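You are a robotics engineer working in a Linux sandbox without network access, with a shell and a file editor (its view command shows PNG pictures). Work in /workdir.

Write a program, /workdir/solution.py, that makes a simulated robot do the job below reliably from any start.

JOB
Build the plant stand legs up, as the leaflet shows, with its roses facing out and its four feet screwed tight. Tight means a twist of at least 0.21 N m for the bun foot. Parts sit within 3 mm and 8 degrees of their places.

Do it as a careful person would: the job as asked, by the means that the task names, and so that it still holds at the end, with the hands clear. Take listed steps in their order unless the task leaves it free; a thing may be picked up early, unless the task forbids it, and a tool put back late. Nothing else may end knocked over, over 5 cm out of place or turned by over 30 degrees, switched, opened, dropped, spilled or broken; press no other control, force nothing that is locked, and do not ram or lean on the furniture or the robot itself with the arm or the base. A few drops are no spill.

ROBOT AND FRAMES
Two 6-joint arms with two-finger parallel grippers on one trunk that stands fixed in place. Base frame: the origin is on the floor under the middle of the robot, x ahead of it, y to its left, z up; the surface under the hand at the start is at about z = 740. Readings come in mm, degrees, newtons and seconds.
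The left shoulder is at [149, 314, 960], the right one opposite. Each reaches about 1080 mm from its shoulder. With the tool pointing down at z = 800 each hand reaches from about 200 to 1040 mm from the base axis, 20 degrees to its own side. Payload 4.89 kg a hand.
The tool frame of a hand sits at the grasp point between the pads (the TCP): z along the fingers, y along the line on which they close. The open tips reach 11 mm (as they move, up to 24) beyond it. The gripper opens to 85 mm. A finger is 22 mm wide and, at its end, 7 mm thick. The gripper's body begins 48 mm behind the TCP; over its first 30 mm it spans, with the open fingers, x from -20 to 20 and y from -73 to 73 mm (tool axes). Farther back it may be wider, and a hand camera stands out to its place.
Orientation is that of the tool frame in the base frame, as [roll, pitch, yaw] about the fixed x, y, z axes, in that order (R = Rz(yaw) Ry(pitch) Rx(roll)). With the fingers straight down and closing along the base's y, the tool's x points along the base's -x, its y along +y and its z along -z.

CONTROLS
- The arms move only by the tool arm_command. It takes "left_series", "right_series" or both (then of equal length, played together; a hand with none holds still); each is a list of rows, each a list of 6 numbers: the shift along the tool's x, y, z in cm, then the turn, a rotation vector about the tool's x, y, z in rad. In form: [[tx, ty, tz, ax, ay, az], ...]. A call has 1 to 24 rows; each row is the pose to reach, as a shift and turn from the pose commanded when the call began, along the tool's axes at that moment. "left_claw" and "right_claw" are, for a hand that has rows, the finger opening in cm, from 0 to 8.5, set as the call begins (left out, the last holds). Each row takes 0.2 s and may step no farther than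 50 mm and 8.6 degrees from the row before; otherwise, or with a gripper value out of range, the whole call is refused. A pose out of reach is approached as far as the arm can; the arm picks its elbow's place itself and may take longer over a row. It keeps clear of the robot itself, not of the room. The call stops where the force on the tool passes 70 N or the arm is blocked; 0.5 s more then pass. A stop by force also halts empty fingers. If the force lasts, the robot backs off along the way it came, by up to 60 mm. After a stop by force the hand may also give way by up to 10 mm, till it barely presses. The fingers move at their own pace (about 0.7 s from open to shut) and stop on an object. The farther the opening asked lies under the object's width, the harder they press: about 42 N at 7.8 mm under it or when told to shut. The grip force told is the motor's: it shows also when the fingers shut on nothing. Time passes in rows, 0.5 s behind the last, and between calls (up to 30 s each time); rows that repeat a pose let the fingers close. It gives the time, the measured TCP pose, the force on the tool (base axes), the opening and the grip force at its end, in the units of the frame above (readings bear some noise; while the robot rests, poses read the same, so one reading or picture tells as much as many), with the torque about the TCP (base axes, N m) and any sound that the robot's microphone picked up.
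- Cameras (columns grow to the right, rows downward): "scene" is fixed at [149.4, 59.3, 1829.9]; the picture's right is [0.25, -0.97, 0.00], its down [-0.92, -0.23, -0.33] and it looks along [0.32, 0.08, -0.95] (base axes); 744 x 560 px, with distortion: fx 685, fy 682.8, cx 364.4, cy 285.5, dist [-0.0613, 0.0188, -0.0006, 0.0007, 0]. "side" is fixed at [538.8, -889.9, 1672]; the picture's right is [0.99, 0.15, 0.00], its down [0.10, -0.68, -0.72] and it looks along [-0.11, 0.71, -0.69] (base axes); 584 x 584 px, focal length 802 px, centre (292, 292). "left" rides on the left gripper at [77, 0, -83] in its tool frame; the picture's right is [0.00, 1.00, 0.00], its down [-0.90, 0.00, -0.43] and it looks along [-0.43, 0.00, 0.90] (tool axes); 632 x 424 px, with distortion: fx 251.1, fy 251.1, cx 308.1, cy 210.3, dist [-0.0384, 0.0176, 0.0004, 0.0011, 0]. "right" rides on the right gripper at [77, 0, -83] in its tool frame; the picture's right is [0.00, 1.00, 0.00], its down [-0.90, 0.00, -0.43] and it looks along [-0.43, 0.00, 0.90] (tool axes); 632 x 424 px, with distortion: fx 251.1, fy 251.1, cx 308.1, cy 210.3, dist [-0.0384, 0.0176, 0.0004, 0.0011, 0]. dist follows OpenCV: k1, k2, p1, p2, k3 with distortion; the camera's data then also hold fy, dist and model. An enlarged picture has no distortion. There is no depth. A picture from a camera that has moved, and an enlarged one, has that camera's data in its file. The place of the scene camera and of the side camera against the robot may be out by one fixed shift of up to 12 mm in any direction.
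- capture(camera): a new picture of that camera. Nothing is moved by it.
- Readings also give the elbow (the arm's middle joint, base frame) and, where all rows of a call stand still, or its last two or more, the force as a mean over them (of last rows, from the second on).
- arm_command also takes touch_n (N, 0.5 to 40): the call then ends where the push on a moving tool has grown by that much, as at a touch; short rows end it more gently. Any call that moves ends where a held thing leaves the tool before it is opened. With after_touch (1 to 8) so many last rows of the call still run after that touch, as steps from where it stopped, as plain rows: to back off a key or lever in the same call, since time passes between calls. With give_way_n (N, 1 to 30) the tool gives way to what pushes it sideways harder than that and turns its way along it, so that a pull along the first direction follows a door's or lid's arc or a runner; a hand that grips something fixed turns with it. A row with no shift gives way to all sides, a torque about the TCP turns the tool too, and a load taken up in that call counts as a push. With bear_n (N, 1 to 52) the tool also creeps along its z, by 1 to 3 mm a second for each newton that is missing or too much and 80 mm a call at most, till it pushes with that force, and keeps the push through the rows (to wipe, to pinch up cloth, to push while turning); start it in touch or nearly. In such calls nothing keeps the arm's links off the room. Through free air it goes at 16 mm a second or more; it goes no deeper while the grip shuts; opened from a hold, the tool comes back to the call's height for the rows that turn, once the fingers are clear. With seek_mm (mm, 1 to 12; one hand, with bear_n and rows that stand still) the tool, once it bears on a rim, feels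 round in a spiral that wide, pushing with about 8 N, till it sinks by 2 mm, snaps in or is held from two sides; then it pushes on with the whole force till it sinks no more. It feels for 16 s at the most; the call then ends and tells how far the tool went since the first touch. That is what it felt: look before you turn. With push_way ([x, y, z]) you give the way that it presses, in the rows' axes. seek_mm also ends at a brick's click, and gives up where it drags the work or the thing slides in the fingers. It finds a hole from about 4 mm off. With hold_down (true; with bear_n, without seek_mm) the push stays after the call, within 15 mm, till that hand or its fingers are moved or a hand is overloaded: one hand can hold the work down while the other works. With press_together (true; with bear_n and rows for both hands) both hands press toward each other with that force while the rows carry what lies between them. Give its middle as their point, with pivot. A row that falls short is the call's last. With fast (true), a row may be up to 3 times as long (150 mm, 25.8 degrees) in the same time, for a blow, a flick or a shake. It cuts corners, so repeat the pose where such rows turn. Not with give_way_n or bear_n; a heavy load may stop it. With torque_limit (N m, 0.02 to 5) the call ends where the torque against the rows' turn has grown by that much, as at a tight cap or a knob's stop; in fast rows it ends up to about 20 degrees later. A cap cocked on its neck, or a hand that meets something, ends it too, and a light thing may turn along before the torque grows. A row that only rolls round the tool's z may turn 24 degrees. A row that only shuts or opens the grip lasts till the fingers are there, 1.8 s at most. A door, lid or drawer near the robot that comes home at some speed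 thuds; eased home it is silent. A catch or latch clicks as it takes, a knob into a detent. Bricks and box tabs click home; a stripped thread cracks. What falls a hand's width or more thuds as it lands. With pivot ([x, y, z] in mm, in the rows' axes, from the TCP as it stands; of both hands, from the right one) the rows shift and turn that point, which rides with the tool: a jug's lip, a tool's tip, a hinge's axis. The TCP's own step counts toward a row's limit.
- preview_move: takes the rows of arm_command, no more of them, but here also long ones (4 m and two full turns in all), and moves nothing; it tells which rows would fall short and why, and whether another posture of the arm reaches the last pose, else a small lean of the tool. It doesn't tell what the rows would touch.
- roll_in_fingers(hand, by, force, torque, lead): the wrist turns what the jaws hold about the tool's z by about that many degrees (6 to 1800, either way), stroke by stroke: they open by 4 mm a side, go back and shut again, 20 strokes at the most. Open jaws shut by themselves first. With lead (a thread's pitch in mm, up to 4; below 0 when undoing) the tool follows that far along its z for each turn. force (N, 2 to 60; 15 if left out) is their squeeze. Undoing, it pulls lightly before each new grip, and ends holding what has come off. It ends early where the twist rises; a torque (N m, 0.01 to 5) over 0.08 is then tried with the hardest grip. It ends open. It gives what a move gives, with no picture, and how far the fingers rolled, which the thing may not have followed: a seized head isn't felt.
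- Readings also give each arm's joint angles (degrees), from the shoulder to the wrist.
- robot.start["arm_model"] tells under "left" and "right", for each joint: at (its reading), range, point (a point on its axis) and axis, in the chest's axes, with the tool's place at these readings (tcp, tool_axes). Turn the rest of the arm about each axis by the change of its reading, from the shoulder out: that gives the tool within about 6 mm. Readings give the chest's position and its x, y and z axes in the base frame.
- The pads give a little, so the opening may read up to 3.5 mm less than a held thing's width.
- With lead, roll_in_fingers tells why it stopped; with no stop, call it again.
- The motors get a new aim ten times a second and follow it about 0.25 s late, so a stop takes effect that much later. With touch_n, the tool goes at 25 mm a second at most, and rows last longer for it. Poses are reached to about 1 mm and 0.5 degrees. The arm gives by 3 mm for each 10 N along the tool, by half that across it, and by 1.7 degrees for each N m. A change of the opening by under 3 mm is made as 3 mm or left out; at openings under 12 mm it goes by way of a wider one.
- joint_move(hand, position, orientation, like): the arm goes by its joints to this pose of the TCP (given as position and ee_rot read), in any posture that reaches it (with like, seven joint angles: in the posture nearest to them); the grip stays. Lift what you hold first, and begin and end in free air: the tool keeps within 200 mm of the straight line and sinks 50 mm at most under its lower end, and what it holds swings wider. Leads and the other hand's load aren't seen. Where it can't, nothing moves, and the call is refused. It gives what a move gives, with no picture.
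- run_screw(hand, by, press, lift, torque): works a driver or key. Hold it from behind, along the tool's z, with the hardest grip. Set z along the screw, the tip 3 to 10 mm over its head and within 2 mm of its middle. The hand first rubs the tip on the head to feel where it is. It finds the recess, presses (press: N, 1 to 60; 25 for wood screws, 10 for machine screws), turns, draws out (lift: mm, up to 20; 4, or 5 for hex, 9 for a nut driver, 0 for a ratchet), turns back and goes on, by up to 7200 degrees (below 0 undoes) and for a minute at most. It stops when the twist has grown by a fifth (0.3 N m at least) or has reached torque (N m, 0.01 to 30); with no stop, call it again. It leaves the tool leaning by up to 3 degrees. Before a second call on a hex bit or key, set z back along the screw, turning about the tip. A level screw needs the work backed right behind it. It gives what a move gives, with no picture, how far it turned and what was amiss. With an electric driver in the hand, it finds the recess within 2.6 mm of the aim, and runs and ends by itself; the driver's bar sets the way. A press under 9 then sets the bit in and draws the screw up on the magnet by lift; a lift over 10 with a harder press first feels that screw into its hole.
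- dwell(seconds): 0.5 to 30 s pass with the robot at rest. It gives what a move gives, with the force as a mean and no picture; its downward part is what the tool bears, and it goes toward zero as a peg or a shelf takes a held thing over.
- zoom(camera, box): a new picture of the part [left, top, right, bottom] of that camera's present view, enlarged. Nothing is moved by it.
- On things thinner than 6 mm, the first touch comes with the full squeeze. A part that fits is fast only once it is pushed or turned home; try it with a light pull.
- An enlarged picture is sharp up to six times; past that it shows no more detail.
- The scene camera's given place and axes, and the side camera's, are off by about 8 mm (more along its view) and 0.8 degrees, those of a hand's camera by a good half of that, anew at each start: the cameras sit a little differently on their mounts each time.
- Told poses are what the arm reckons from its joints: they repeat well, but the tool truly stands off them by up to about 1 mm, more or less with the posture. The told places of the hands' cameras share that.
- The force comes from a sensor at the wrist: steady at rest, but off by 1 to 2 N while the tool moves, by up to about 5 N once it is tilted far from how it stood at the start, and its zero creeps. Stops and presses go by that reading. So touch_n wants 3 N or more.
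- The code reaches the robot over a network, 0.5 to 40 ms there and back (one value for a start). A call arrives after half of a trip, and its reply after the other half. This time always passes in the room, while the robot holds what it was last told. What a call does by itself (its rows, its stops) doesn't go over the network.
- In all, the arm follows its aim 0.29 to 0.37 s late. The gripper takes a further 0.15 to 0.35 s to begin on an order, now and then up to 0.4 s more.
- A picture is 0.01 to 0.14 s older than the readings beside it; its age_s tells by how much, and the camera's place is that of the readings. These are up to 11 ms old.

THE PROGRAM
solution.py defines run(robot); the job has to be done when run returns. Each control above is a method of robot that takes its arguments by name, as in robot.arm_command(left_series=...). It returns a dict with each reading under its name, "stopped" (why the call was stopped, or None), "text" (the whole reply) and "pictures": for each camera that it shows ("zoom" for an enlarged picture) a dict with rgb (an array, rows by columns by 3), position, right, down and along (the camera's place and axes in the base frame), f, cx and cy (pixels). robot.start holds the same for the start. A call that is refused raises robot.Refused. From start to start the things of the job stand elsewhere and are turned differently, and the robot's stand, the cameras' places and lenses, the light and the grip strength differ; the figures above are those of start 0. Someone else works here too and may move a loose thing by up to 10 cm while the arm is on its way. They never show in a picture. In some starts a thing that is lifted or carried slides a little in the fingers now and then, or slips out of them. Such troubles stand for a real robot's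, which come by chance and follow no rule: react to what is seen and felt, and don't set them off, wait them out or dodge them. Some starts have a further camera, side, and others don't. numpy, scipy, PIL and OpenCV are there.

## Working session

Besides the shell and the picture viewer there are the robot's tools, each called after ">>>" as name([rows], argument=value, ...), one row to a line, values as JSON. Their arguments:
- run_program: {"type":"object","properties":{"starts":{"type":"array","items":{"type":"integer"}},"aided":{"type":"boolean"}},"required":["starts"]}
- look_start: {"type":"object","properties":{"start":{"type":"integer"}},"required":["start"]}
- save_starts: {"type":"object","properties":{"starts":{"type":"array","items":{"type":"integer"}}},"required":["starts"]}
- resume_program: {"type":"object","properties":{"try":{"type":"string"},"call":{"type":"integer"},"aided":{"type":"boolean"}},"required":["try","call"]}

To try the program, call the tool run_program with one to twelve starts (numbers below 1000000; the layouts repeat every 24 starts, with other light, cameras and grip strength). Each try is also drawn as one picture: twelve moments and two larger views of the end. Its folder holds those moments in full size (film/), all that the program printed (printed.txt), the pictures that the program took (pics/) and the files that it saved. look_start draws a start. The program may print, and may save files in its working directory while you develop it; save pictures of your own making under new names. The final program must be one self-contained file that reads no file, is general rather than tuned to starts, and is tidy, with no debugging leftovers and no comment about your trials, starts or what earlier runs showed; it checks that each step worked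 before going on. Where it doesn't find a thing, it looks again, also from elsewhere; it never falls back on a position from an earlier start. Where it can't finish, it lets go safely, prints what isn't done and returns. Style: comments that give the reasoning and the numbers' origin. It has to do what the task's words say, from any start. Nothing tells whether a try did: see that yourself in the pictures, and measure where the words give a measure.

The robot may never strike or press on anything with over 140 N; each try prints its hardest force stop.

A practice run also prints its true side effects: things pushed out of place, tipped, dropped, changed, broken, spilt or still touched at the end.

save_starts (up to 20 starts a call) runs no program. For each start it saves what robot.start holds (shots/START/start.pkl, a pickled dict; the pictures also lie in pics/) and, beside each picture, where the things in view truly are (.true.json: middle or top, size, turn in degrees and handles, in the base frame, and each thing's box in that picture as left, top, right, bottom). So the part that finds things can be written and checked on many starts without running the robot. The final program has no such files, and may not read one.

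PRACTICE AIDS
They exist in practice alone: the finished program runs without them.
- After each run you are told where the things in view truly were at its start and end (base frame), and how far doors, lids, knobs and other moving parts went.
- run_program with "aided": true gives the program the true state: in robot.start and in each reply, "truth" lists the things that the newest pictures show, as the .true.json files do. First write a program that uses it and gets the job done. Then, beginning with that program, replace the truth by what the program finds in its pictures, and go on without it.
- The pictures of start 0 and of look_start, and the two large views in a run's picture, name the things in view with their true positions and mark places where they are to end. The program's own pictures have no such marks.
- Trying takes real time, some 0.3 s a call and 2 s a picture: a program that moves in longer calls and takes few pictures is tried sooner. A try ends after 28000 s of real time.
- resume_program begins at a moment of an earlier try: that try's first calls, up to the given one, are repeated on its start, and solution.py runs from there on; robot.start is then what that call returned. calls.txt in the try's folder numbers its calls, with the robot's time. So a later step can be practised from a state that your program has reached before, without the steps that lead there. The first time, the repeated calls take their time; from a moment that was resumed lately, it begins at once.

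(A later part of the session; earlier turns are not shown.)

View /workdir/pics/m.png

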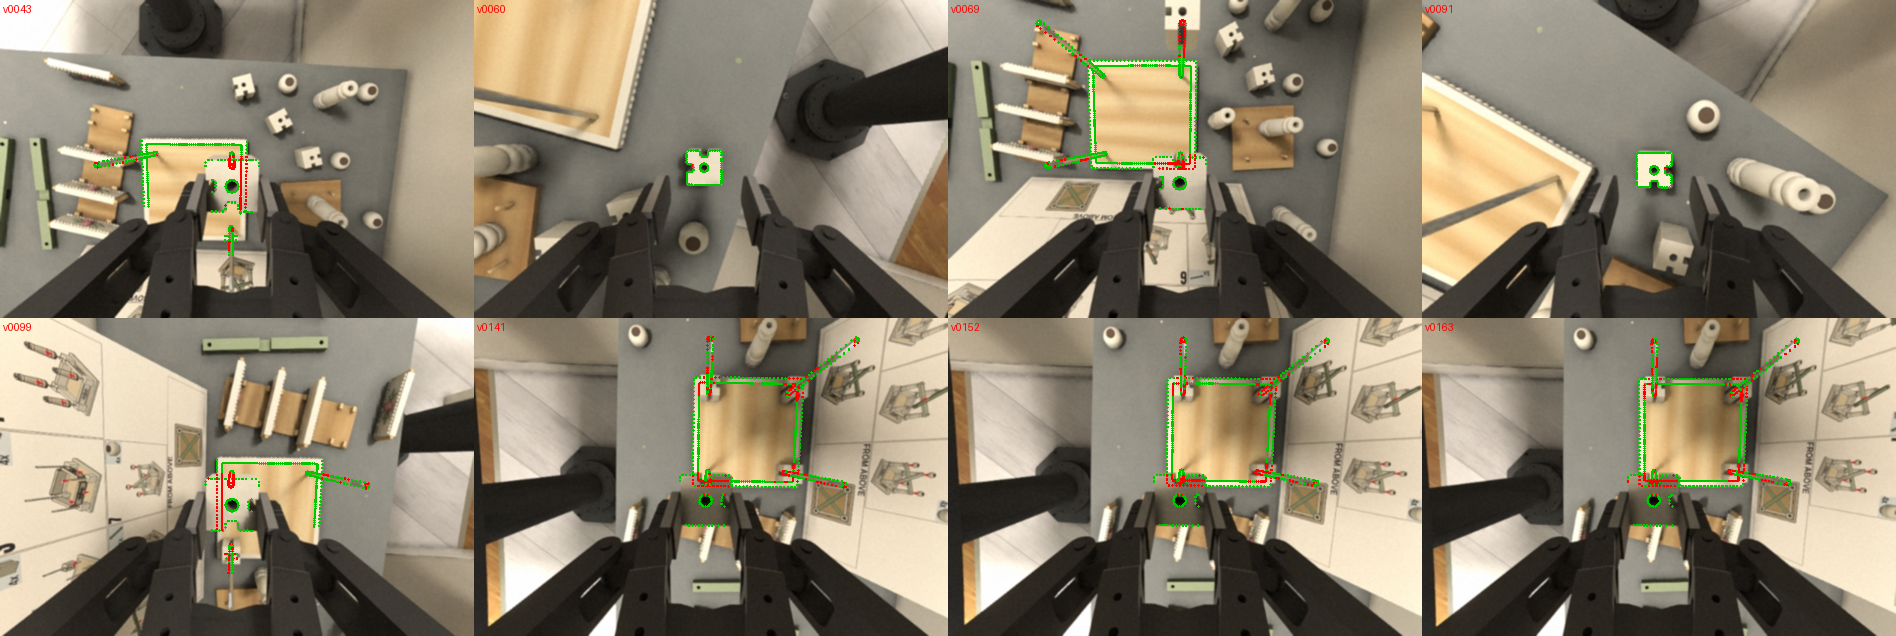

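```bash
cd /workdir; ls; ls src dev runs; wc -l src/*; cat src/00_head.py src/10_geom.py src/20_shapes.py src/25_parts.py
```

```text
dev
pics
runs
shots
solution.py
src
start0
dev:
basic.py
build.py
lib.py
mont.py
probe_mosaic.py
show.py
trace.py

runs:
002_start1
004_start1
005_start7
006_start14
007_start14
008_start14
009_start0
009_start1
009_start17
009_start5
010_start0
010_start10
010_start19
010_start21
010_start23
010_start4
010_start6
010_start8
011_start5
012_start5

src:
00_head.py
10_geom.py
20_shapes.py
25_parts.py
30_vision.py
40_arm.py
50_rig.py
60_bench.py
65_survey.py
70_site.py
75_plan.py
80_crew.py
85_work.py
    16 src/00_head.py
    69 src/10_geom.py
   137 src/20_shapes.py
    62 src/25_parts.py
   251 src/30_vision.py
   217 src/40_arm.py
   155 src/50_rig.py
    91 src/60_bench.py
   299 src/65_survey.py
    91 src/70_site.py
   227 src/75_plan.py
   172 src/80_crew.py
   206 src/85_work.py
  1993 total
"""Builds the plant stand legs up, in the leaflet's order.

The scene camera finds the bench and the loose parts; a hand camera then fits each part's edges
just before it is gripped, again in the fingers, and together with the stand just before it goes on.
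Lengths are in mm, angles in degrees, forces in N. Poses are 4 x 4 matrices in the base frame.
"""
import copy
import functools
import itertools

import cv2
import numpy as np
from scipy.spatial.transform import Rotation

cv2.setNumThreads(1)


# ---------------------------------------------------------------- poses

def shift(x=0.0, y=0.0, z=0.0):
    T = np.eye(4)
    T[:3, 3] = x, y, z
    return T


def turn(axis, degrees):
    i, j = {"x": (1, 2), "y": (2, 0), "z": (0, 1)}[axis]
    c, s = np.cos(np.radians(degrees)), np.sin(np.radians(degrees))
    T = np.eye(4)
    T[i, i], T[i, j], T[j, i], T[j, j] = c, -s, s, c
    return T


def inverse(T):
    U = np.eye(4)
    U[:3, :3] = T[:3, :3].T
    U[:3, 3] = -T[:3, :3].T @ T[:3, 3]
    return U


def apply(T, points):
    return np.asarray(points, float) @ T[:3, :3].T + T[:3, 3]


def from_twist(twist):
    """Pose from a shift and a rotation vector in radians."""
    T = shift(*twist[:3])
    T[:3, :3] = Rotation.from_rotvec(twist[3:]).as_matrix()
    return T


def to_twist(T):
    return np.r_[T[:3, 3], Rotation.from_matrix(T[:3, :3]).as_rotvec()]


def apart(A, B):
    """Distance and angle between two poses."""
    twist = to_twist(inverse(A) @ B)
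    return norm(twist[:3]), np.degrees(norm(twist[3:]))


def blend(A, B, share):
    return A @ from_twist(share * to_twist(inverse(A) @ B))


def heading(vector):
    return np.degrees(np.arctan2(vector[1], vector[0]))


def wrap(degrees, period=360.0):
    return (degrees + period / 2) % period - period / 2


def norm(vectors):
    return np.sqrt(np.sum(np.square(vectors), -1))


def unit(vectors):
    return vectors / np.maximum(norm(vectors), 1e-9)[..., None]


def hand_pose(point, side, lean=0.0):
    """Fingers down at a point, the camera on the heading `side`, the hand leaning toward the camera."""
    return shift(*point) @ turn("z", side) @ turn("y", lean) @ turn("x", 180)


# ---------------------------------------------------------------- shapes

UP = np.array([0.0, 0.0, 1.0])


def box(x0, x1, y0, y1, z0, z1):
    return np.array([[x0, y0, z0], [x1, y1, z1]], float)


def corners(bounds):
    return np.array(list(itertools.product(*np.transpose(bounds))))


def line_marks(a, b, facing, step):
    """Points, tangents and the surface's normal along a line drawn on a surface."""
    a, b = np.array(a, float), np.array(b, float)
    n = max(2, int(norm(b - a) / step))
    points = a + np.outer((np.arange(n) + 0.5) / n, b - a)
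    return np.c_[points, np.tile(unit(b - a), (n, 1)), np.tile(facing, (n, 1))]


def ring_marks(x, y, z, radius, facing, n=20):
    t = np.arange(n) * 2 * np.pi / n
    c, s, o = np.cos(t), np.sin(t), np.zeros(n)
    return np.c_[x + radius * c, y + radius * s, o + z, -s, c, o, o, o, o + facing]


class Shape:
    """A union of boxes and of solids turned about z, with the lines that a camera sees on it.

    A turned solid is (x, y, profile), the profile a list of (z, radius) from the bottom up.
    `hidden` boxes block the view and the way, but their edges are too vague to be fitted.
    """

    def __init__(self, boxes=(), turned=(), marks=(), hidden=(), step=3.0, bevel=0.5):
        self.boxes = np.array(list(boxes) + list(hidden)).reshape(-1, 2, 3)
        self.turned = [(np.array([x, y]), np.array(profile, float)) for x, y, profile in turned]
        self.marks = np.vstack(list(marks) + [np.zeros((0, 9))])
        self.bevel = bevel
        # Points whose convex hulls make up the shape.
        self.pieces = [corners(b) for b in self.boxes]
        self.pieces += [np.vstack([ring_marks(*xy, z, r, 1, 12)[:, :3] for z, r in profile]) for xy, profile in self.turned]
        self.hull = np.vstack(self.pieces)
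        self.bounds = np.array([self.hull.min(0), self.hull.max(0)])
        self.middle = self.bounds.mean(0)
        self.radius = norm(self.bounds[1] - self.middle)
        self.creases = self._find_creases(boxes, step)
        self.flanks, self.rims = self._find_flanks(step), self._find_rims(step)

    def distance(self, points):
        """Signed distance of points from the shape; measured radially on the turned solids."""
        out = np.full(points.shape[:-1], 1e6)
        for low, high in self.boxes:
            d = np.maximum(low - points, points - high)
            out = np.minimum(out, norm(np.maximum(d, 0)) + np.minimum(d.max(-1), 0))
        for xy, profile in self.turned:
            z = points[..., 2]
            dr = norm(points[..., :2] - xy) - np.interp(z, *profile.T)
            dz = np.maximum(profile[0, 0] - z, z - profile[-1, 0])
            out = np.minimum(out, np.hypot(np.maximum(dr, 0), np.maximum(dz, 0)) + np.minimum(np.maximum(dr, dz), 0))
        return out

    def skin(self, step):
        """Points spread over the surface."""
        points = []
        for low, high in self.boxes:
            ticks = [np.linspace(a, b, int(np.ceil((b - a) / step)) + 1) for a, b in zip(low, high)]
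            points.append(np.stack(np.meshgrid(*ticks), -1).reshape(-1, 3))
        for xy, profile in self.turned:
            for z in np.linspace(profile[0, 0], profile[-1, 0], int(np.ptp(profile[:, 0]) / step) + 2):
                r = np.interp(z, *profile.T)
                points.append(ring_marks(*xy, z, r, 1, int(2 * np.pi * r / step) + 3)[:, :3])
        points = np.vstack(points)
        return points[self.distance(points) > -0.5]

    def _find_creases(self, boxes, step):
        """Points on the boxes' edges that are outer edges of the union: point, tangent, both normals."""
        rows = [np.zeros((0, 12))]
        for b, axis, i, j in itertools.product(boxes, range(3), (0, 1), (0, 1)):
            u, v = (axis + 1) % 3, (axis + 2) % 3
            ends = np.zeros((2, 3))
            ends[:, axis], ends[:, u], ends[:, v] = b[:, axis] + [0.7, -0.7], b[i, u], b[j, v]
            n1, n2 = np.eye(3)[u] * (2 * i - 1), np.eye(3)[v] * (2 * j - 1)
            line = line_marks(*ends, n1, step)
            free = [self.distance(line[:, :3] + 0.2 * (s * n1 + t * n2)) > 0 for s, t in ((1, 1), (1, -1), (-1, 1))]
            rows.append(np.c_[line, np.tile(n2, (len(line), 1))][np.all(free, 0)])
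        rows = np.vstack(rows)
        return rows[np.sort(np.unique(np.round(rows[:, :3] / (0.6 * step)), axis=0, return_index=True)[1])]

    def _find_flanks(self, step):
        """Points along the turned profiles: axis x and y, z, radius, and the normal's r and z parts."""
        rows = [np.zeros((0, 6))]
        for xy, profile in self.turned:
            for a, b in zip(profile[:-1], profile[1:]):
                n = max(1, int(norm(b - a) / step))
                dz, dr = unit(b - a)
                points = a + np.outer((np.arange(n) + 0.5) / n, b - a)
                rows.append(np.c_[np.tile(xy, (n, 1)), points, np.tile([dz, -dr], (n, 1))])
        return np.vstack(rows)

    def _find_rims(self, step):
        """Points round the outer corners of the turned profiles: point, tangent, both normals."""
        rows = [np.zeros((0, 12))]
        for xy, profile in self.turned:
            slopes = unit(np.diff(np.vstack([[profile[0, 0], 0], profile, [profile[-1, 0], 0]]), axis=0))
            for (z, r), below, above in zip(profile, slopes, slopes[1:]):
                if below[1] > above[1]:
                    ring = ring_marks(*xy, z, r, 1, int(2 * np.pi * r / step) + 6)
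                    radial = np.cross(ring[:, 3:6], UP)
                    rows.append(np.c_[ring[:, :6], *(dz * radial - dr * UP for dz, dr in (below, above))])
        return np.vstack(rows)

    def lines(self, eye):
        """Points and tangents of the creases, outlines and marks that face an eye (in the shape's frame)."""
        marks = self.marks[np.sum(unit(eye - self.marks[:, :3]) * self.marks[:, 6:], 1) > 0.15]
        p, tangent, n1, n2 = np.split(self.creases, 4, 1)
        ray = unit(eye - p)
        f1, f2 = np.sum(ray * n1, 1, keepdims=True), np.sum(ray * n2, 1, keepdims=True)
        # A rounded edge shows at its middle when both faces are seen, else where the ray grazes it.
        out = np.where(f1 * f2 > 0, unit(n1 + n2), unit(np.abs(f2) * n1 + np.abs(f1) * n2))
        seen = np.maximum(f1, f2)[:, 0] > 0.12
        found = [marks[:, :6], np.c_[p + self.bevel * (out - n1 - n2), tangent][seen]]
        # On a turned solid the outline runs where the surface turns away from the eye.
        p, tangent, n1, n2 = np.split(self.rims, 4, 1)
        found.append(self.rims[np.sum((eye - p) * n1, 1) * np.sum((eye - p) * n2, 1) < 0, :6])
        xy, z, r, nr, nz = self.flanks[:, :2], *self.flanks[:, 2:].T
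        offset = eye[:2] - xy
        cos = (nr * r - nz * (eye[2] - z)) / np.maximum(nr * norm(offset), 1e-9)
        for sign in (1, -1):
            t = np.arctan2(offset[:, 1], offset[:, 0]) + sign * np.arccos(np.clip(cos, -1, 1))
            radial = np.c_[np.cos(t), np.sin(t)]
            p = np.c_[xy + r[:, None] * radial, z]
            found.append(np.c_[p, unit(np.cross(np.c_[nr[:, None] * radial, nz], eye - p))][np.abs(cos) < 1])
        found = np.vstack(found)
        return found[:, :3], found[:, 3:]


# ---------------------------------------------------------------- the kit
# Sizes were measured in calibrated hand-camera pictures. Each frame has its origin in the middle of
# the underside, as the part stands in the finished piece.

ROD_PITCH = 72.0        # the rods stand this far from the top's middle, along both of its sides
BOARD, ROD_TIP = 16.0, 175.0
BLOCK_HEIGHT, APRON_HEIGHT, LEG_HEIGHT, RAIL_HEIGHT, FOOT_HEIGHT = 40.0, 39.0, 95.0, 12.0, 27.0
CORNERS = [(-1, -1), (1, -1), (1, 1), (-1, 1)]

STAND = Shape(
    boxes=[box(-100, 100, -100, 100, 0, BOARD)],
    turned=[(ROD_PITCH * x, ROD_PITCH * y, [(BOARD, 3), (ROD_TIP - 1, 3), (ROD_TIP, 2)]) for x, y in CORNERS],
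    marks=[line_marks((90 * a[0], 90 * a[1], BOARD), (90 * b[0], 90 * b[1], BOARD), UP, 4)
           for a, b in zip(CORNERS, CORNERS[1:] + CORNERS[:1])]
    + [ring_marks(ROD_PITCH * x, ROD_PITCH * y, ROD_TIP, 2, 1, 10) for x, y in CORNERS],
    step=7, bevel=1.5)

# The slots, 7.2 wide and 6 deep, open toward +x and +y.
BLOCK = Shape(
    boxes=[box(-16, 10, -16, 10, 0, 40), box(10, 16, -16, -3.6, 0, 40),
           box(-16, -3.6, 10, 16, 0, 40), box(3.6, 16, 3.6, 16, 0, 40)],
    marks=[ring_marks(0, 0, BLOCK_HEIGHT, 3.8, 1), ring_marks(0, 0, 0, 3.8, -1)], step=2)
SLOT_RIMS = Shape(hidden=BLOCK.boxes, marks=[
    line_marks((*a[::order], BLOCK_HEIGHT), (*b[::order], BLOCK_HEIGHT), UP, 0.8) for order in (1, -1)
    for a, b in (((10, -3), (10, 3)), ((11, -3.6), (15, -3.6)), ((11, 3.6), (15, 3.6)))])

# The rose and two rows of beads stand out on the side toward -y.
APRON = Shape(
    boxes=[box(-55, 55, -6, 6, 0, APRON_HEIGHT), box(-60, 60, -3.1, 3.1, 0, APRON_HEIGHT)],
    hidden=[box(-53, 53, -8.5, -5, 1.5, 7), box(-53, 53, -8.5, -5, 32, 37.5), box(-30, 30, -10, -5, 11, 28)],
    step=2.5, bevel=0.8)
APRON_BODY = Shape(hidden=APRON.boxes[:1])

LEG = Shape(
    turned=[(0, 0, [(0, 13.6), (1.3, 15), (5.5, 15), (7, 14), (9, 15), (11.8, 15.4), (14.6, 15), (17.3, 13.8), (20, 15),
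                    (23, 15.4), (26, 14.8), (29, 13), (36, 14.3), (55, 13.3), (74, 11.7), (77, 10.8), (79.5, 12.4),
                    (82, 12.9), (84.5, 12.4), (87, 11), (93.7, 11), (95, 9.8)])],
    marks=[ring_marks(0, 0, LEG_HEIGHT, 4.3, 1), ring_marks(0, 0, 0, 4.5, -1)])

# The notch, half as deep as the rail, is on top.
RAIL = Shape(
    boxes=[box(-114, -10.3, -10, 10, 0, 12), box(10.3, 114, -10, 10, 0, 12), box(-10.3, 10.3, -10, 10, 0, 5.8)],
    marks=[ring_marks(side * ROD_PITCH * 2 ** 0.5, 0, z, 3.8, facing)
           for side in (1, -1) for z, facing in ((RAIL_HEIGHT, 1), (0, -1))], step=4)

# The ring on top is the rim of the brown felt pad.
FOOT = Shape(
    turned=[(0, 0, [(0, 9.8), (3, 12.5), (8, 15.7), (17.5, 16.1), (21, 15.2), (24, 13.1), (26.5, 9.4)])],
    marks=[ring_marks(0, 0, 26.5, 8.1, 1, 30), ring_marks(0, 0, 0, 3.5, -1)], step=2.5)

# The two holders that the kit comes on: a board with pegs for legs, a rack with stops for aprons.
PEG_BOARD = Shape(boxes=[box(-60, 60, -60, 60, 0, 9)], step=5,
                  hidden=[box(-3, 3, -3, 3, 9, 31) + [36 * x, 36 * y, 0] for x, y in CORNERS])
RACK = Shape(boxes=[box(-128.2, 128.2, -40, 40, 0, 6)], step=5,
             hidden=[box(-3, 3, -5, 5, 6, 16) + [x + 13 * side, 34 * y, 0] for x in (-105, -35, 35, 105) for side, y in CORNERS])

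# An A3 sheet on a board; its frame has x along the lower edge and y up the sheet. It leans 30 degrees back.
LEAFLET = Shape(boxes=[box(-210.5, 210.5, 0, 301, -3, 0)], step=8)
LEAFLET_SLOPE = 60.0
EASEL = Shape(hidden=[box(-210.5, 210.5, 0, 301, -170, 0)])
```

```bash
cd /workdir; cat src/30_vision.py src/40_arm.py
```

```text
# ---------------------------------------------------------------- pictures and edge fitting

class View:
    """A picture with its camera. `mounts` holds each camera's measured offset from its told place."""

    def __init__(self, camera, picture, mounts):
        self.camera, self.mounts = camera, mounts
        self.rgb = cv2.GaussianBlur(picture["rgb"].astype(np.float32), (0, 0), 0.8)
        self.open = picture.get("open", np.ones(self.rgb.shape[:2], np.uint8))
        self.focal = np.array([picture["f"], picture.get("fy", picture["f"])])
        # Picture coordinates count from the first pixel's corner, array indices from its middle.
        self.centre = np.array([picture["cx"], picture["cy"]]) - 0.5
        self.lens = picture.get("dist")
        self.told = shift(*picture["position"])
        axes = np.c_[picture["right"], picture["down"], picture["along"]]
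        self.told[:3, :3] = Rotation.from_matrix(axes).as_matrix()
        self.slack = np.eye(4)

    @property
    def pose(self):
        return self.told @ self.mounts[self.camera] @ self.slack

    @property
    def eye(self):
        return self.pose[:3, 3]

    def project(self, points):
        q = apply(inverse(self.pose), points)
        xy = q[..., :2] / np.maximum(q[..., 2:], 1.0)
        if self.lens is not None:
            k1, k2, p1, p2, k3 = self.lens
            x, y = np.clip(xy[..., 0], -3, 3), np.clip(xy[..., 1], -3, 3)
            r = x * x + y * y
            gain = 1 + r * (k1 + r * (k2 + r * k3))
            xy = np.stack([x * gain + 2 * p1 * x * y + p2 * (r + 2 * x * x),
                           y * gain + p1 * (r + 2 * y * y) + 2 * p2 * x * y], -1)
        return xy * self.focal + self.centre

    def shows(self, points, border=3):
        uv = self.project(points)
        return np.all((uv >= border) & (uv < np.array(self.rgb.shape[1::-1]) - 1 - border), -1)

    def clear(self, points):
        """Which points are in the picture and not behind the robot."""
        uv = np.clip(np.rint(self.project(points)), 0, np.array(self.open.shape[::-1]) - 1).astype(int)
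        return self.shows(points) & (self.open[uv[..., 1], uv[..., 0]] > 0)

    def cover(self, points):
        """Mark the outline round these points as hidden by the robot."""
        points = points[apply(inverse(self.pose), points)[:, 2] > 10]
        if len(points) > 2:
            cv2.fillConvexPoly(self.open, cv2.convexHull(np.rint(self.project(points)).astype(np.int32)), 0)

    def colours(self, points):
        """Colours at a two-dimensional array of points."""
        uv = self.project(points).astype(np.float32)
        return cv2.remap(self.rgb, uv[..., 0], uv[..., 1], cv2.INTER_LINEAR, borderMode=cv2.BORDER_REPLICATE)

    def pixel(self, points):
        """Size of a pixel at these points."""
        return apply(inverse(self.pose), points)[..., 2] / self.focal[0]


def in_sight(eye, points, solids):
    """Which points no solid (shape, pose, margin) hides from the eye."""
    rays, depth = unit(eye - points), norm(eye - points)
    free = np.ones(len(points), bool)
    for shape, T, margin in solids:
        offset = apply(T, shape.middle) - points
        along = np.sum(offset * rays, 1)
        reach = shape.radius + max(margin, 0)
        near = free & (norm(offset - along[:, None] * rays) < reach) & (along > -reach)
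        if not near.any():
            continue
        # March from where each ray enters the shape's bounding box, in strides that cannot skip a rod.
        U = inverse(T)
        p, d = apply(U, points[near]), rays[near] @ U[:3, :3].T
        grown = shape.bounds + max(margin, 0) * np.array([[-1], [1]])
        t = (grown[:, None] - p) / np.where(np.abs(d) < 1e-9, 1e-9, d)
        first, last = np.maximum(t.min(0).max(1), 0), np.minimum(t.max(0).min(1), depth[near] - 15)
        cut = last > first
        if cut.any():
            first, last = first[cut, None], last[cut, None]
            steps = first + (last - first) * np.linspace(0, 1, int((last - first).max() / 3) + 4)
            blocked = shape.distance(p[cut, None] + steps[..., None] * d[cut, None]).min(1) < margin
            free[np.flatnonzero(near)[cut][blocked]] = False
    return free


class Edges:
    """The lines of a shape that a view should show, and the picture's contrast across each of them."""

    def __init__(self, view, shape, T, reach, others=()):
        points, tangents = shape.lines(apply(inverse(T), view.eye))
        points, tangents = apply(T, points), tangents @ T[:3, :3].T
        keep = view.clear(points)
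        keep[keep] = in_sight(view.eye, points[keep], [(shape, T, -0.35), *others])
        across = np.cross(tangents, unit(view.eye - points))
        keep &= norm(across) > 0.25
        self.points, self.across, tangents = points[keep], unit(across[keep]), tangents[keep]
        self.pixel = view.pixel(self.points)
        if len(self.points) < 8:
            self.points, self.across, self.pixel = self.points[:0], self.across[:0], self.pixel[:0]
            self.offsets, self.contrast = np.linspace(-1, 1, 5), np.zeros((0, 5))
            return
        pixel = np.median(self.pixel)
        reach = max(reach, 3 * pixel)
        stride = max(pixel / 2, reach / 40)
        self.offsets = np.arange(-int(reach / stride) - 2, int(reach / stride) + 3) * stride
        # Contrast is taken over about two pixels, and averaged along the line against the grain.
        gap = max(1, int(round(pixel / stride)))
        samples = self.points[:, None] + self.offsets[:, None] * self.across[:, None]
        slide = tangents[:, None] * min(1.5 * pixel, 0.7)
        colour = sum(view.colours(samples + k * slide) for k in (-1, 0, 1)) / 3
        self.contrast = np.zeros(samples.shape[:2])
        self.contrast[:, gap:-gap] = norm(colour[:, 2 * gap:] - colour[:, :-2 * gap]) / np.sqrt(3)

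    def nearest(self, spread):
        """Offset of the likeliest edge at each point, and how clear it is (0 where there is none)."""
        c = self.contrast
        peak = np.zeros(c.shape, bool)
        # Under 5 grey levels a step is no more than the cameras' grain.
        peak[:, 1:-1] = (c[:, 1:-1] >= c[:, :-2]) & (c[:, 1:-1] > c[:, 2:]) & (c[:, 1:-1] > 5) & (c[:, :-2] * c[:, 2:] > 0)
        spread = np.maximum(spread, 1.2 * self.pixel)[:, None]
        merit = peak * np.sqrt(c) * np.exp(-0.5 * (self.offsets / spread) ** 2)
        rows, k = np.arange(len(c)), np.clip(merit.argmax(1), 1, c.shape[1] - 2)
        low, mid, high = c[rows, k - 1], c[rows, k], c[rows, k + 1]
        fine = np.clip((low - high) / np.minimum(2 * (low - 2 * mid + high), -1e-6), -0.5, 0.5)
        offset = self.offsets[k] + fine * (self.offsets[1] - self.offsets[0])
        return offset, (merit[rows, k] > 0.02) * np.minimum(mid / 20, 1)

    def slopes(self, frame):
        """How far each edge moves across itself for a twist of the shape in that frame."""
        U = inverse(frame)
        across = self.across @ U[:3, :3].T
        return np.c_[across, np.cross(apply(U, self.points), across)]

    def equations(self, spread):
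        """Offsets and their weights; edges far beyond the spread are taken for something else's."""
        offset, clear = self.nearest(spread)
        noise = np.hypot(0.12, 0.3 * self.pixel)
        return offset, clear / noise ** 2 / (1 + (offset / np.maximum(0.6 * spread, noise)) ** 2) ** 2

    def support(self):
        """Share of the lines that the picture shows where they should be."""
        offset, clear = self.nearest(0.4)
        close = np.abs(offset) < np.maximum(0.55, 0.8 * self.pixel)
        return float(np.mean(close * np.sqrt(clear))) if len(offset) else 0.0


def spreads(mm, degrees):
    return np.maximum(np.r_[mm, np.radians(degrees)], 1e-6)


def fit(views, shape, T, freedom, reach, others=(), frame=None):
    """Move a shape from pose T onto its edges in the views; gives the pose and its support.

    `freedom` says how far it may have shifted and turned, along the axes of `frame` (by default the
    base's axes at the shape's middle); `reach` is how far from T its edges are looked for.
    """
    frame = shift(*apply(T, shape.middle)) if frame is None else frame
    twist = np.zeros(6)

    def moved():
        return frame @ from_twist(twist) @ inverse(frame) @ T

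    if reach > 2:
        twist = _best_jump([Edges(v, shape, T, 1.6 * reach, others) for v in views], frame, freedom, reach)
    for spread in [s for s in (4.0, 3.0, 2.2) if s < reach / 3] + [1.5, 1.0, 0.6, 0.4, 0.3]:
        normal, pull = np.diag(freedom ** -2), -twist / freedom ** 2
        for view in views:
            edges = Edges(view, shape, moved(), 2.5 * spread, others)
            offset, weight = edges.equations(spread)
            slopes = edges.slopes(shift(*frame[:3, :3] @ twist[:3]) @ frame)
            # Neighbouring points err alike, so a view counts as some 30 separate readings.
            weight = weight * min(1, 30 / max(len(weight), 1))
            normal += slopes.T @ (slopes * weight[:, None])
            pull += slopes.T @ (offset * weight)
        twist = twist + np.linalg.solve(normal, pull)
    edges = [Edges(v, shape, moved(), 1.2, others) for v in views]
    count = sum(len(e.points) for e in edges)
    return moved(), sum(e.support() * len(e.points) for e in edges) / max(count, 20)


def _best_jump(edge_sets, frame, freedom, reach):
    """Try a grid of twists over the three freest directions; gives the one that meets most edges."""
    edge_sets = [e for e in edge_sets if len(e.points)]
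    if not edge_sets:
        return np.zeros(6)
    slopes = [e.slopes(frame) for e in edge_sets]
    lever = np.maximum(np.percentile(np.abs(np.vstack(slopes)), 90, 0), 1e-3)
    span = np.minimum(2.5 * freedom * lever, reach)
    axes = [np.zeros(1)] * 6
    for k in np.argsort(-span)[:3]:
        n = min(int(span[k] / 0.7), 8)
        axes[k] = np.linspace(-1, 1, 2 * n + 1) * (n > 0) * span[k] / lever[k]
    twists = np.stack(np.meshgrid(*axes, indexing="ij"), -1).reshape(-1, 6)
    merit = np.zeros(len(twists))
    for edges, slope in zip(edge_sets, slopes):
        stride = edges.offsets[1] - edges.offsets[0]
        strength = np.sqrt(np.clip(edges.contrast - 4, 0, 40)).astype(np.float32)
        width = 2 * int(max(0.35, reach / 20) / stride) + 1
        strength = cv2.dilate(strength, np.ones((1, width), np.uint8))
        rows = np.arange(0, len(slope), 1 + len(slope) // 250)
        at = np.rint((twists @ slope[rows].T - edges.offsets[0]) / stride).astype(int)
        merit += strength[rows, np.clip(at, 0, strength.shape[1] - 1)].mean(1) * len(slope)
    return twists[np.argmax(merit * (1 - 0.01 * np.sum((twists / freedom) ** 2, 1)))]


def adjust_mounts(views, things, mounts, doubts, table):
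    """Refine the cameras' mounts, the things' places and the table's height together; gives that height.

    `things` are (shape, pose) lists that are changed in place; `doubts` maps each camera to be
    refined to how far off its mount may be.
    """
    cameras = list(doubts)
    first_view = 6 * len(cameras)
    first_thing = first_view + 6 * len(views)
    # The arm stands off its told pose by up to 1 mm, which differs from view to view.
    view_doubts = [spreads([0.3] * 3, [0.03] * 3) if v.camera in HANDS else np.full(6, 1e-6) for v in views]
    doubt = np.concatenate([doubts[c] for c in cameras] + view_doubts + [[20, 20, 0.2]] * len(things) + [[1.0]])
    total = np.zeros(len(doubt))
    total[first_view:first_thing] = np.concatenate([to_twist(view.slack) for view in views])
    for spread in (2.0, 1.2, 0.7, 0.4, 0.3):
        normal, pull = np.diag(doubt ** -2), -total / doubt ** 2
        for (i, view), (j, (shape, T)) in itertools.product(enumerate(views), enumerate(things)):
            others = [(s, U, 0.5) for k, (s, U) in enumerate(things) if k != j]
            edges = Edges(view, shape, T, 2.5 * spread, others)
            offset, weight = edges.equations(spread)
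            slopes = np.zeros((len(offset), len(doubt)))
            own = edges.slopes(shift(*T[:3, 3]))
            slopes[:, first_thing + 3 * j:first_thing + 3 * j + 3], slopes[:, -1] = own[:, [0, 1, 5]], own[:, 2]
            slopes[:, first_view + 6 * i:first_view + 6 * i + 6] = -edges.slopes(view.pose)
            if view.camera in cameras:
                k = 6 * cameras.index(view.camera)
                slopes[:, k:k + 6] = -edges.slopes(view.pose)
            normal += slopes.T @ (slopes * weight[:, None]) / 5
            pull += slopes.T @ (offset * weight) / 5
        step = np.linalg.solve(normal, pull)
        total += step
        for k, camera in enumerate(cameras):
            mounts[camera] = mounts[camera] @ from_twist(step[6 * k:6 * k + 6])
        for i, view in enumerate(views):
            view.slack = view.slack @ from_twist(step[first_view + 6 * i:first_view + 6 * i + 6])
        for j, thing in enumerate(things):
            x, y, yaw = step[first_thing + 3 * j:first_thing + 3 * j + 3]
            at = thing[1][:3, 3]
            thing[1] = shift(*(at + [x, y, step[-1]])) @ turn("z", np.degrees(yaw)) @ shift(*-at) @ thing[1]
    return table + total[-1]


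# ---------------------------------------------------------------- the arms and their room

HANDS = ("left", "right")
# The beam that carries the arms, and the mast behind it.
TRUNK = Shape(hidden=[box(-140, 165, -555, 555, 700, 800), box(-100, -40, -30, 30, 800, 2000)])


def tip_reach(opening):
    """How far the fingertips lie beyond the TCP: each finger swings on a 57 mm link."""
    return np.sqrt(57.0 ** 2 - (opening / 2 - 5) ** 2) - 32.3


def finger_boxes(opening):
    """Both fingers with their links, and the palm, in the tool frame; measured with the other hand's camera."""
    h, tip = opening / 2, tip_reach(opening)
    elbow = 64.5 + 0.13 * opening
    finger = [box(-11, 11, h, h + 7.5, tip - 38, tip), box(-9, 9, h, h + 14, tip - 45, tip - 6.5),
              box(-15, 15, h + 2, h + 34, tip - 62, tip - 44), box(-19.5, 19.5, 5, h + 12, -90, tip - 52),
              box(-15, 15, h + 15, (h + 34 + elbow) / 2, -80, tip - 58), box(-15, 15, 40, elbow, -98, tip - 76)]
    return finger + [np.sort(b * [1, -1, 1], 0) for b in finger] + [box(-20, 20, -42, 42, -105, -48)]


@functools.cache
def hand_skin(opening):
    """Points over the whole hand: fingers, wrist coupling, its plug, and the camera on its stalk."""
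    plug = box(-57, -33, -18, 18, -126, -84)
    camera = [box(36, 53, -6, 6, -130, -112), box(53, 70, -6, 6, -122, -104), box(64, 102, -13, 13, -120, -84)]
    return Shape(hidden=finger_boxes(opening) + [plug] + camera, turned=[(0, 0, [(-165, 38), (-101, 38)])]).skin(6)


class Arm:
    """A six-joint arm whose right one mirrors the left; lengths come from the robot's own arm model."""

    def __init__(self, hand, start):
        model = start["arm_model"][hand]
        self.mirror = np.array([1.0, 1.0 if hand == "left" else -1.0, 1.0])
        points = np.array(model["point"]) * self.mirror
        self.base = points[0] + np.array(start["chest position"]) * self.mirror
        sideways = np.array(model["axis"][1]) * self.mirror
        sideways *= -np.sign(sideways @ (points[1] - points[0]))
        self.offsets = (points - points[0]) @ sideways
        flat = points - np.outer(self.offsets, sideways)
        self.upper, self.fore = norm(flat[3] - flat[1]), norm(flat[4] - flat[3])
        self.wrist = abs((points[6] - points[5]) @ (np.array(model["axis"][5]) * self.mirror))
        self.tool = abs((np.array(model["tcp"]) - model["point"][5]) @ np.array(model["axis"][6]))
        # Stay off the joints' ends, the stretched elbow and the wrist's two singular angles.
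        self.limits = np.delete(np.array(model["range"]), 2, 0) + [6, -6]
        self.limits[2, 0], self.limits[4] = 16, (25, 155)

    def solve(self, T):
        """Joint angles (elbow up) for a tool pose, or None."""
        x, z, tcp = T[:3, 0] * self.mirror, T[:3, 2] * self.mirror, T[:3, 3] * self.mirror
        centre = tcp - self.tool * z - self.base
        radius = np.hypot(*centre[:2])
        if radius < 1.4 * abs(self.offsets[5]):
            return None
        swing = np.arctan2(centre[1], centre[0]) - np.arcsin(self.offsets[5] / radius)
        ahead, side = np.array([np.cos(swing), np.sin(swing), 0]), np.array([-np.sin(swing), np.cos(swing), 0])
        pitch = np.arctan2(-z @ ahead, -z[2])
        link = np.cos(pitch) * ahead - [0, 0, np.sin(pitch)]
        end = centre - self.wrist * link
        r, h = end @ ahead, end[2]
        cos = (r * r + h * h - self.upper ** 2 - self.fore ** 2) / (2 * self.upper * self.fore)
        if abs(cos) > 1:
            return None
        bend = np.arccos(cos)
        lift = np.arctan2(r, h) - np.arctan2(self.fore * np.sin(bend), self.upper + self.fore * cos)
        roll = np.arctan2(np.cross(link, x) @ z, -link @ x)
        q = np.degrees([-swing, lift, bend, lift + bend - pitch, np.arccos(np.clip(-z @ side, -1, 1)), roll])
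        return q if np.all((q >= self.limits[:, 0]) & (q <= self.limits[:, 1])) else None

    def place(self, Q):
        """Tool poses for rows of joint angles, and balls (x, y, z, radius) that cover the links."""
        swing, lift, bend, dip, fold, roll = np.radians(np.atleast_2d(Q)).T[:, :, None]
        up = np.array([0, 0, 1.0])
        ahead = np.cos(swing) * [1, 0, 0] - np.sin(swing) * [0, 1, 0]
        side = np.cross(up, ahead)
        elbow = self.base + self.upper * (np.sin(lift) * ahead + np.cos(lift) * up)
        end = elbow + self.fore * (np.sin(lift + bend) * ahead + np.cos(lift + bend) * up)
        pitch = lift + bend - dip
        link = np.cos(pitch) * ahead - np.sin(pitch) * up
        z = -np.sin(fold) * (np.sin(pitch) * ahead + np.cos(pitch) * up) - np.cos(fold) * side
        x = -np.cos(roll) * link + np.sin(roll) * np.cross(z, link)
        knee = end + self.offsets[5] * side
        centre = knee + self.wrist * link
        tcp = centre + self.tool * z
        outer, inner = self.offsets[1] * side, self.offsets[3] * side
        base = self.base + 0 * side
        # Tubes and joint housings from the shoulder out, the radii 6 mm up for the model's error; then the hand.
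        links = [(base - 130 * up, base + 15 * up, 66, 3), (base, base + 1.15 * outer, 66, 3),
                 (base + outer, elbow + outer, 56, 12), (elbow + 1.15 * outer, elbow + inner, 64, 4),
                 (elbow + inner, end + inner, 46, 12), (end + inner + 25 * side, knee, 46, 7),
                 (knee - 25 * link, centre, 46, 6), (centre - 25 * z, centre + 80 * z, 44, 6),
                 (tcp - 130 * z, tcp - 20 * z, 62, 3), (tcp - 100 * z + 83 * x, tcp - 115 * z + 55 * x, 25, 2)]
        balls = []
        for a, b, radius, n in links:
            middles = (a[:, None] + np.linspace(0, 1, n)[:, None] * (b - a)[:, None]) * self.mirror
            balls.append(np.concatenate([middles, np.full(middles.shape[:2] + (1,), radius)], 2))
        T = np.tile(np.eye(4), (len(x), 1, 1))
        T[:, :3, 0], T[:, :3, 2], T[:, :3, 3] = x * self.mirror, z * self.mirror, tcp * self.mirror
        T[:, :3, 1] = np.cross(T[:, :3, 2], T[:, :3, 0])
        return T, np.concatenate(balls, 1)


# Slices of the balls that Arm.place gives.
INNER_LINKS, MOVING_LINKS, HAND_BALLS = slice(0, 32), slice(6, 53), slice(53, 58)


def ball_gap(a, b):
    """Least gap between two sets of balls, for each row of the first."""
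    return (norm(a[:, :, None, :3] - b[..., None, :, :3]) - a[:, :, None, 3] - b[..., None, :, 3]).min((1, 2))


class Room:
    """What one arm has to keep clear of: solids (shape, pose, margin) and the other arm's balls."""

    def __init__(self, arm, solids, other_arm):
        self.arm, self.other_arm = arm, other_arm
        self.solids = [(shape, inverse(T), margin) for shape, T, margin in solids]

    def gaps(self, Q, skin, enough=25.0):
        """The gap left beyond each obstacle's margin, up to `enough`, for each row of joint angles."""
        T, balls = self.arm.place(Q)
        links = balls[:, MOVING_LINKS]
        gaps = np.full((len(self.solids) + 2, len(T)), enough)
        gaps[-1] = ball_gap(balls[:, 6:], self.other_arm) - 30
        gaps[-2] = ball_gap(balls[:, HAND_BALLS], balls[:, INNER_LINKS])
        middle = skin.mean(0)
        spread = norm(skin - middle).max()
        middles = T[:, :3, :3] @ middle + T[:, :3, 3]
        for gap, (shape, U, margin) in zip(gaps, self.solids):
            for points, radii, rows in self._near(shape, U, margin + enough, T, skin, middles, spread, links):
                np.minimum.at(gap, rows, shape.distance(points) - radii - margin)
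        return np.minimum(gaps.T, enough)

    @staticmethod
    def _near(shape, U, reach, T, skin, middles, spread, links):
        """The points of hand and links that come near a solid, in its frame, with radii and rows."""
        def outside(points):
            return np.maximum(shape.bounds[0] - points, points - shape.bounds[1]).max(-1)

        points = apply(U, links[..., :3])
        near = outside(points) < links[..., 3] + reach
        if near.any():
            yield points[near], links[..., 3][near], np.nonzero(near)[0]
        rows = np.flatnonzero(outside(apply(U, middles)) < spread + reach)
        if len(rows):
            local = U @ T[rows]
            points = skin @ local[:, :3, :3].transpose(0, 2, 1) + local[:, None, :3, 3]
            near = outside(points) < reach
            yield points[near], 0.0, rows[np.nonzero(near)[0]]

    def gap_along(self, poses, skin, enough=8.0):
        """Least gap at these tool poses; far below zero where the arm cannot take one of them."""
        Q = [self.arm.solve(T) for T in poses]
        if any(q is None for q in Q):
            return -1000.0
        return self.gaps(np.array(Q), skin, enough).min()

    def is_free(self, a, b, skin, margin):
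        """Whether the straight way between two sets of joint angles keeps the margin."""
        n = int(np.abs(b - a) @ [12, 12, 9, 5, 4, 2] / 12) + 2
        Q = np.linspace(a, b, n)
        return all(np.all(self.gaps(Q[k::4], skin, 13.0) >= margin) for k in (2, 0, 1, 3) if k < n)

    def route(self, start, goal, skin, thorough=True):
        """Joint angles to pass through from start to goal, or None."""
        ends = np.array([start, goal])
        # Keep 12 mm in hand; where an end of the way is nearer to an obstacle, come no nearer than that.
        margin = np.minimum(12.0, self.gaps(ends, skin).min(0) - 0.5)
        if self.is_free(start, goal, skin, margin):
            return [start, goal]
        # Next simplest is up, across and down; near full stretch the arm has to draw in as it rises.
        tools = self.arm.place(ends)[0]
        inward = unit((self.arm.base * self.arm.mirror - tools[:, :3, 3]) * [1, 1, 0])
        for rise, draw in itertools.product((0, 40, 80, 130, 190), (0, 70, 160)):
            top = tools[:, 2, 3].max() + rise
            raised = [self.arm.solve(shift(*draw * d + [0, 0, top - T[2, 3]]) @ T) for T, d in zip(tools, inward)]
            if all(q is not None for q in raised):
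                way = [start, *raised, goal]
                if all(self.is_free(a, b, skin, margin) for a, b in zip(way, way[1:])):
                    return self._shorten(way, skin, margin)
        way = self._grow_trees(start, goal, skin, margin) if thorough else None
        return way and self._shorten(way, skin, margin)

    def _shorten(self, way, skin, margin):
        short, at = [way[0]], 0
        while at < len(way) - 1:
            at = next(k for k in range(len(way) - 1, at, -1) if k == at + 1 or self.is_free(way[at], way[k], skin, margin))
            short.append(way[at])
        return short

    def _grow_trees(self, start, goal, skin, margin):
        """Random trees from both ends, over postures in which the fingers still point downward."""
        random = np.random.default_rng(0)
        trees = [[[start]], [[goal]]]
        low, high = np.minimum(start, goal), np.maximum(start, goal)
        slack = np.array([30, 35, 40, 50, 30, 60])
        low, high = np.maximum(low - slack, self.arm.limits[:, 0]), np.minimum(high + slack, self.arm.limits[:, 1])
        for k in range(600):
            aim = random.uniform(low, high)
            if abs(aim[1] + aim[2] - aim[3]) > 60:
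                continue
            reached = []
            for tree, stride in ((trees[k % 2], 25), (trees[1 - k % 2], 400)):
                branch = min(tree, key=lambda b: norm(b[-1] - aim))
                aim = branch[-1] + (aim - branch[-1]) * min(1, stride / norm(aim - branch[-1]))
                if not self.is_free(branch[-1], aim, skin, margin):
                    break
                tree.append(branch + [aim])
                reached.append(tree[-1])
            if len(reached) == 2:
                first, second = reached[::-1] if k % 2 else reached
                return first + second[-2::-1]
        return None
```

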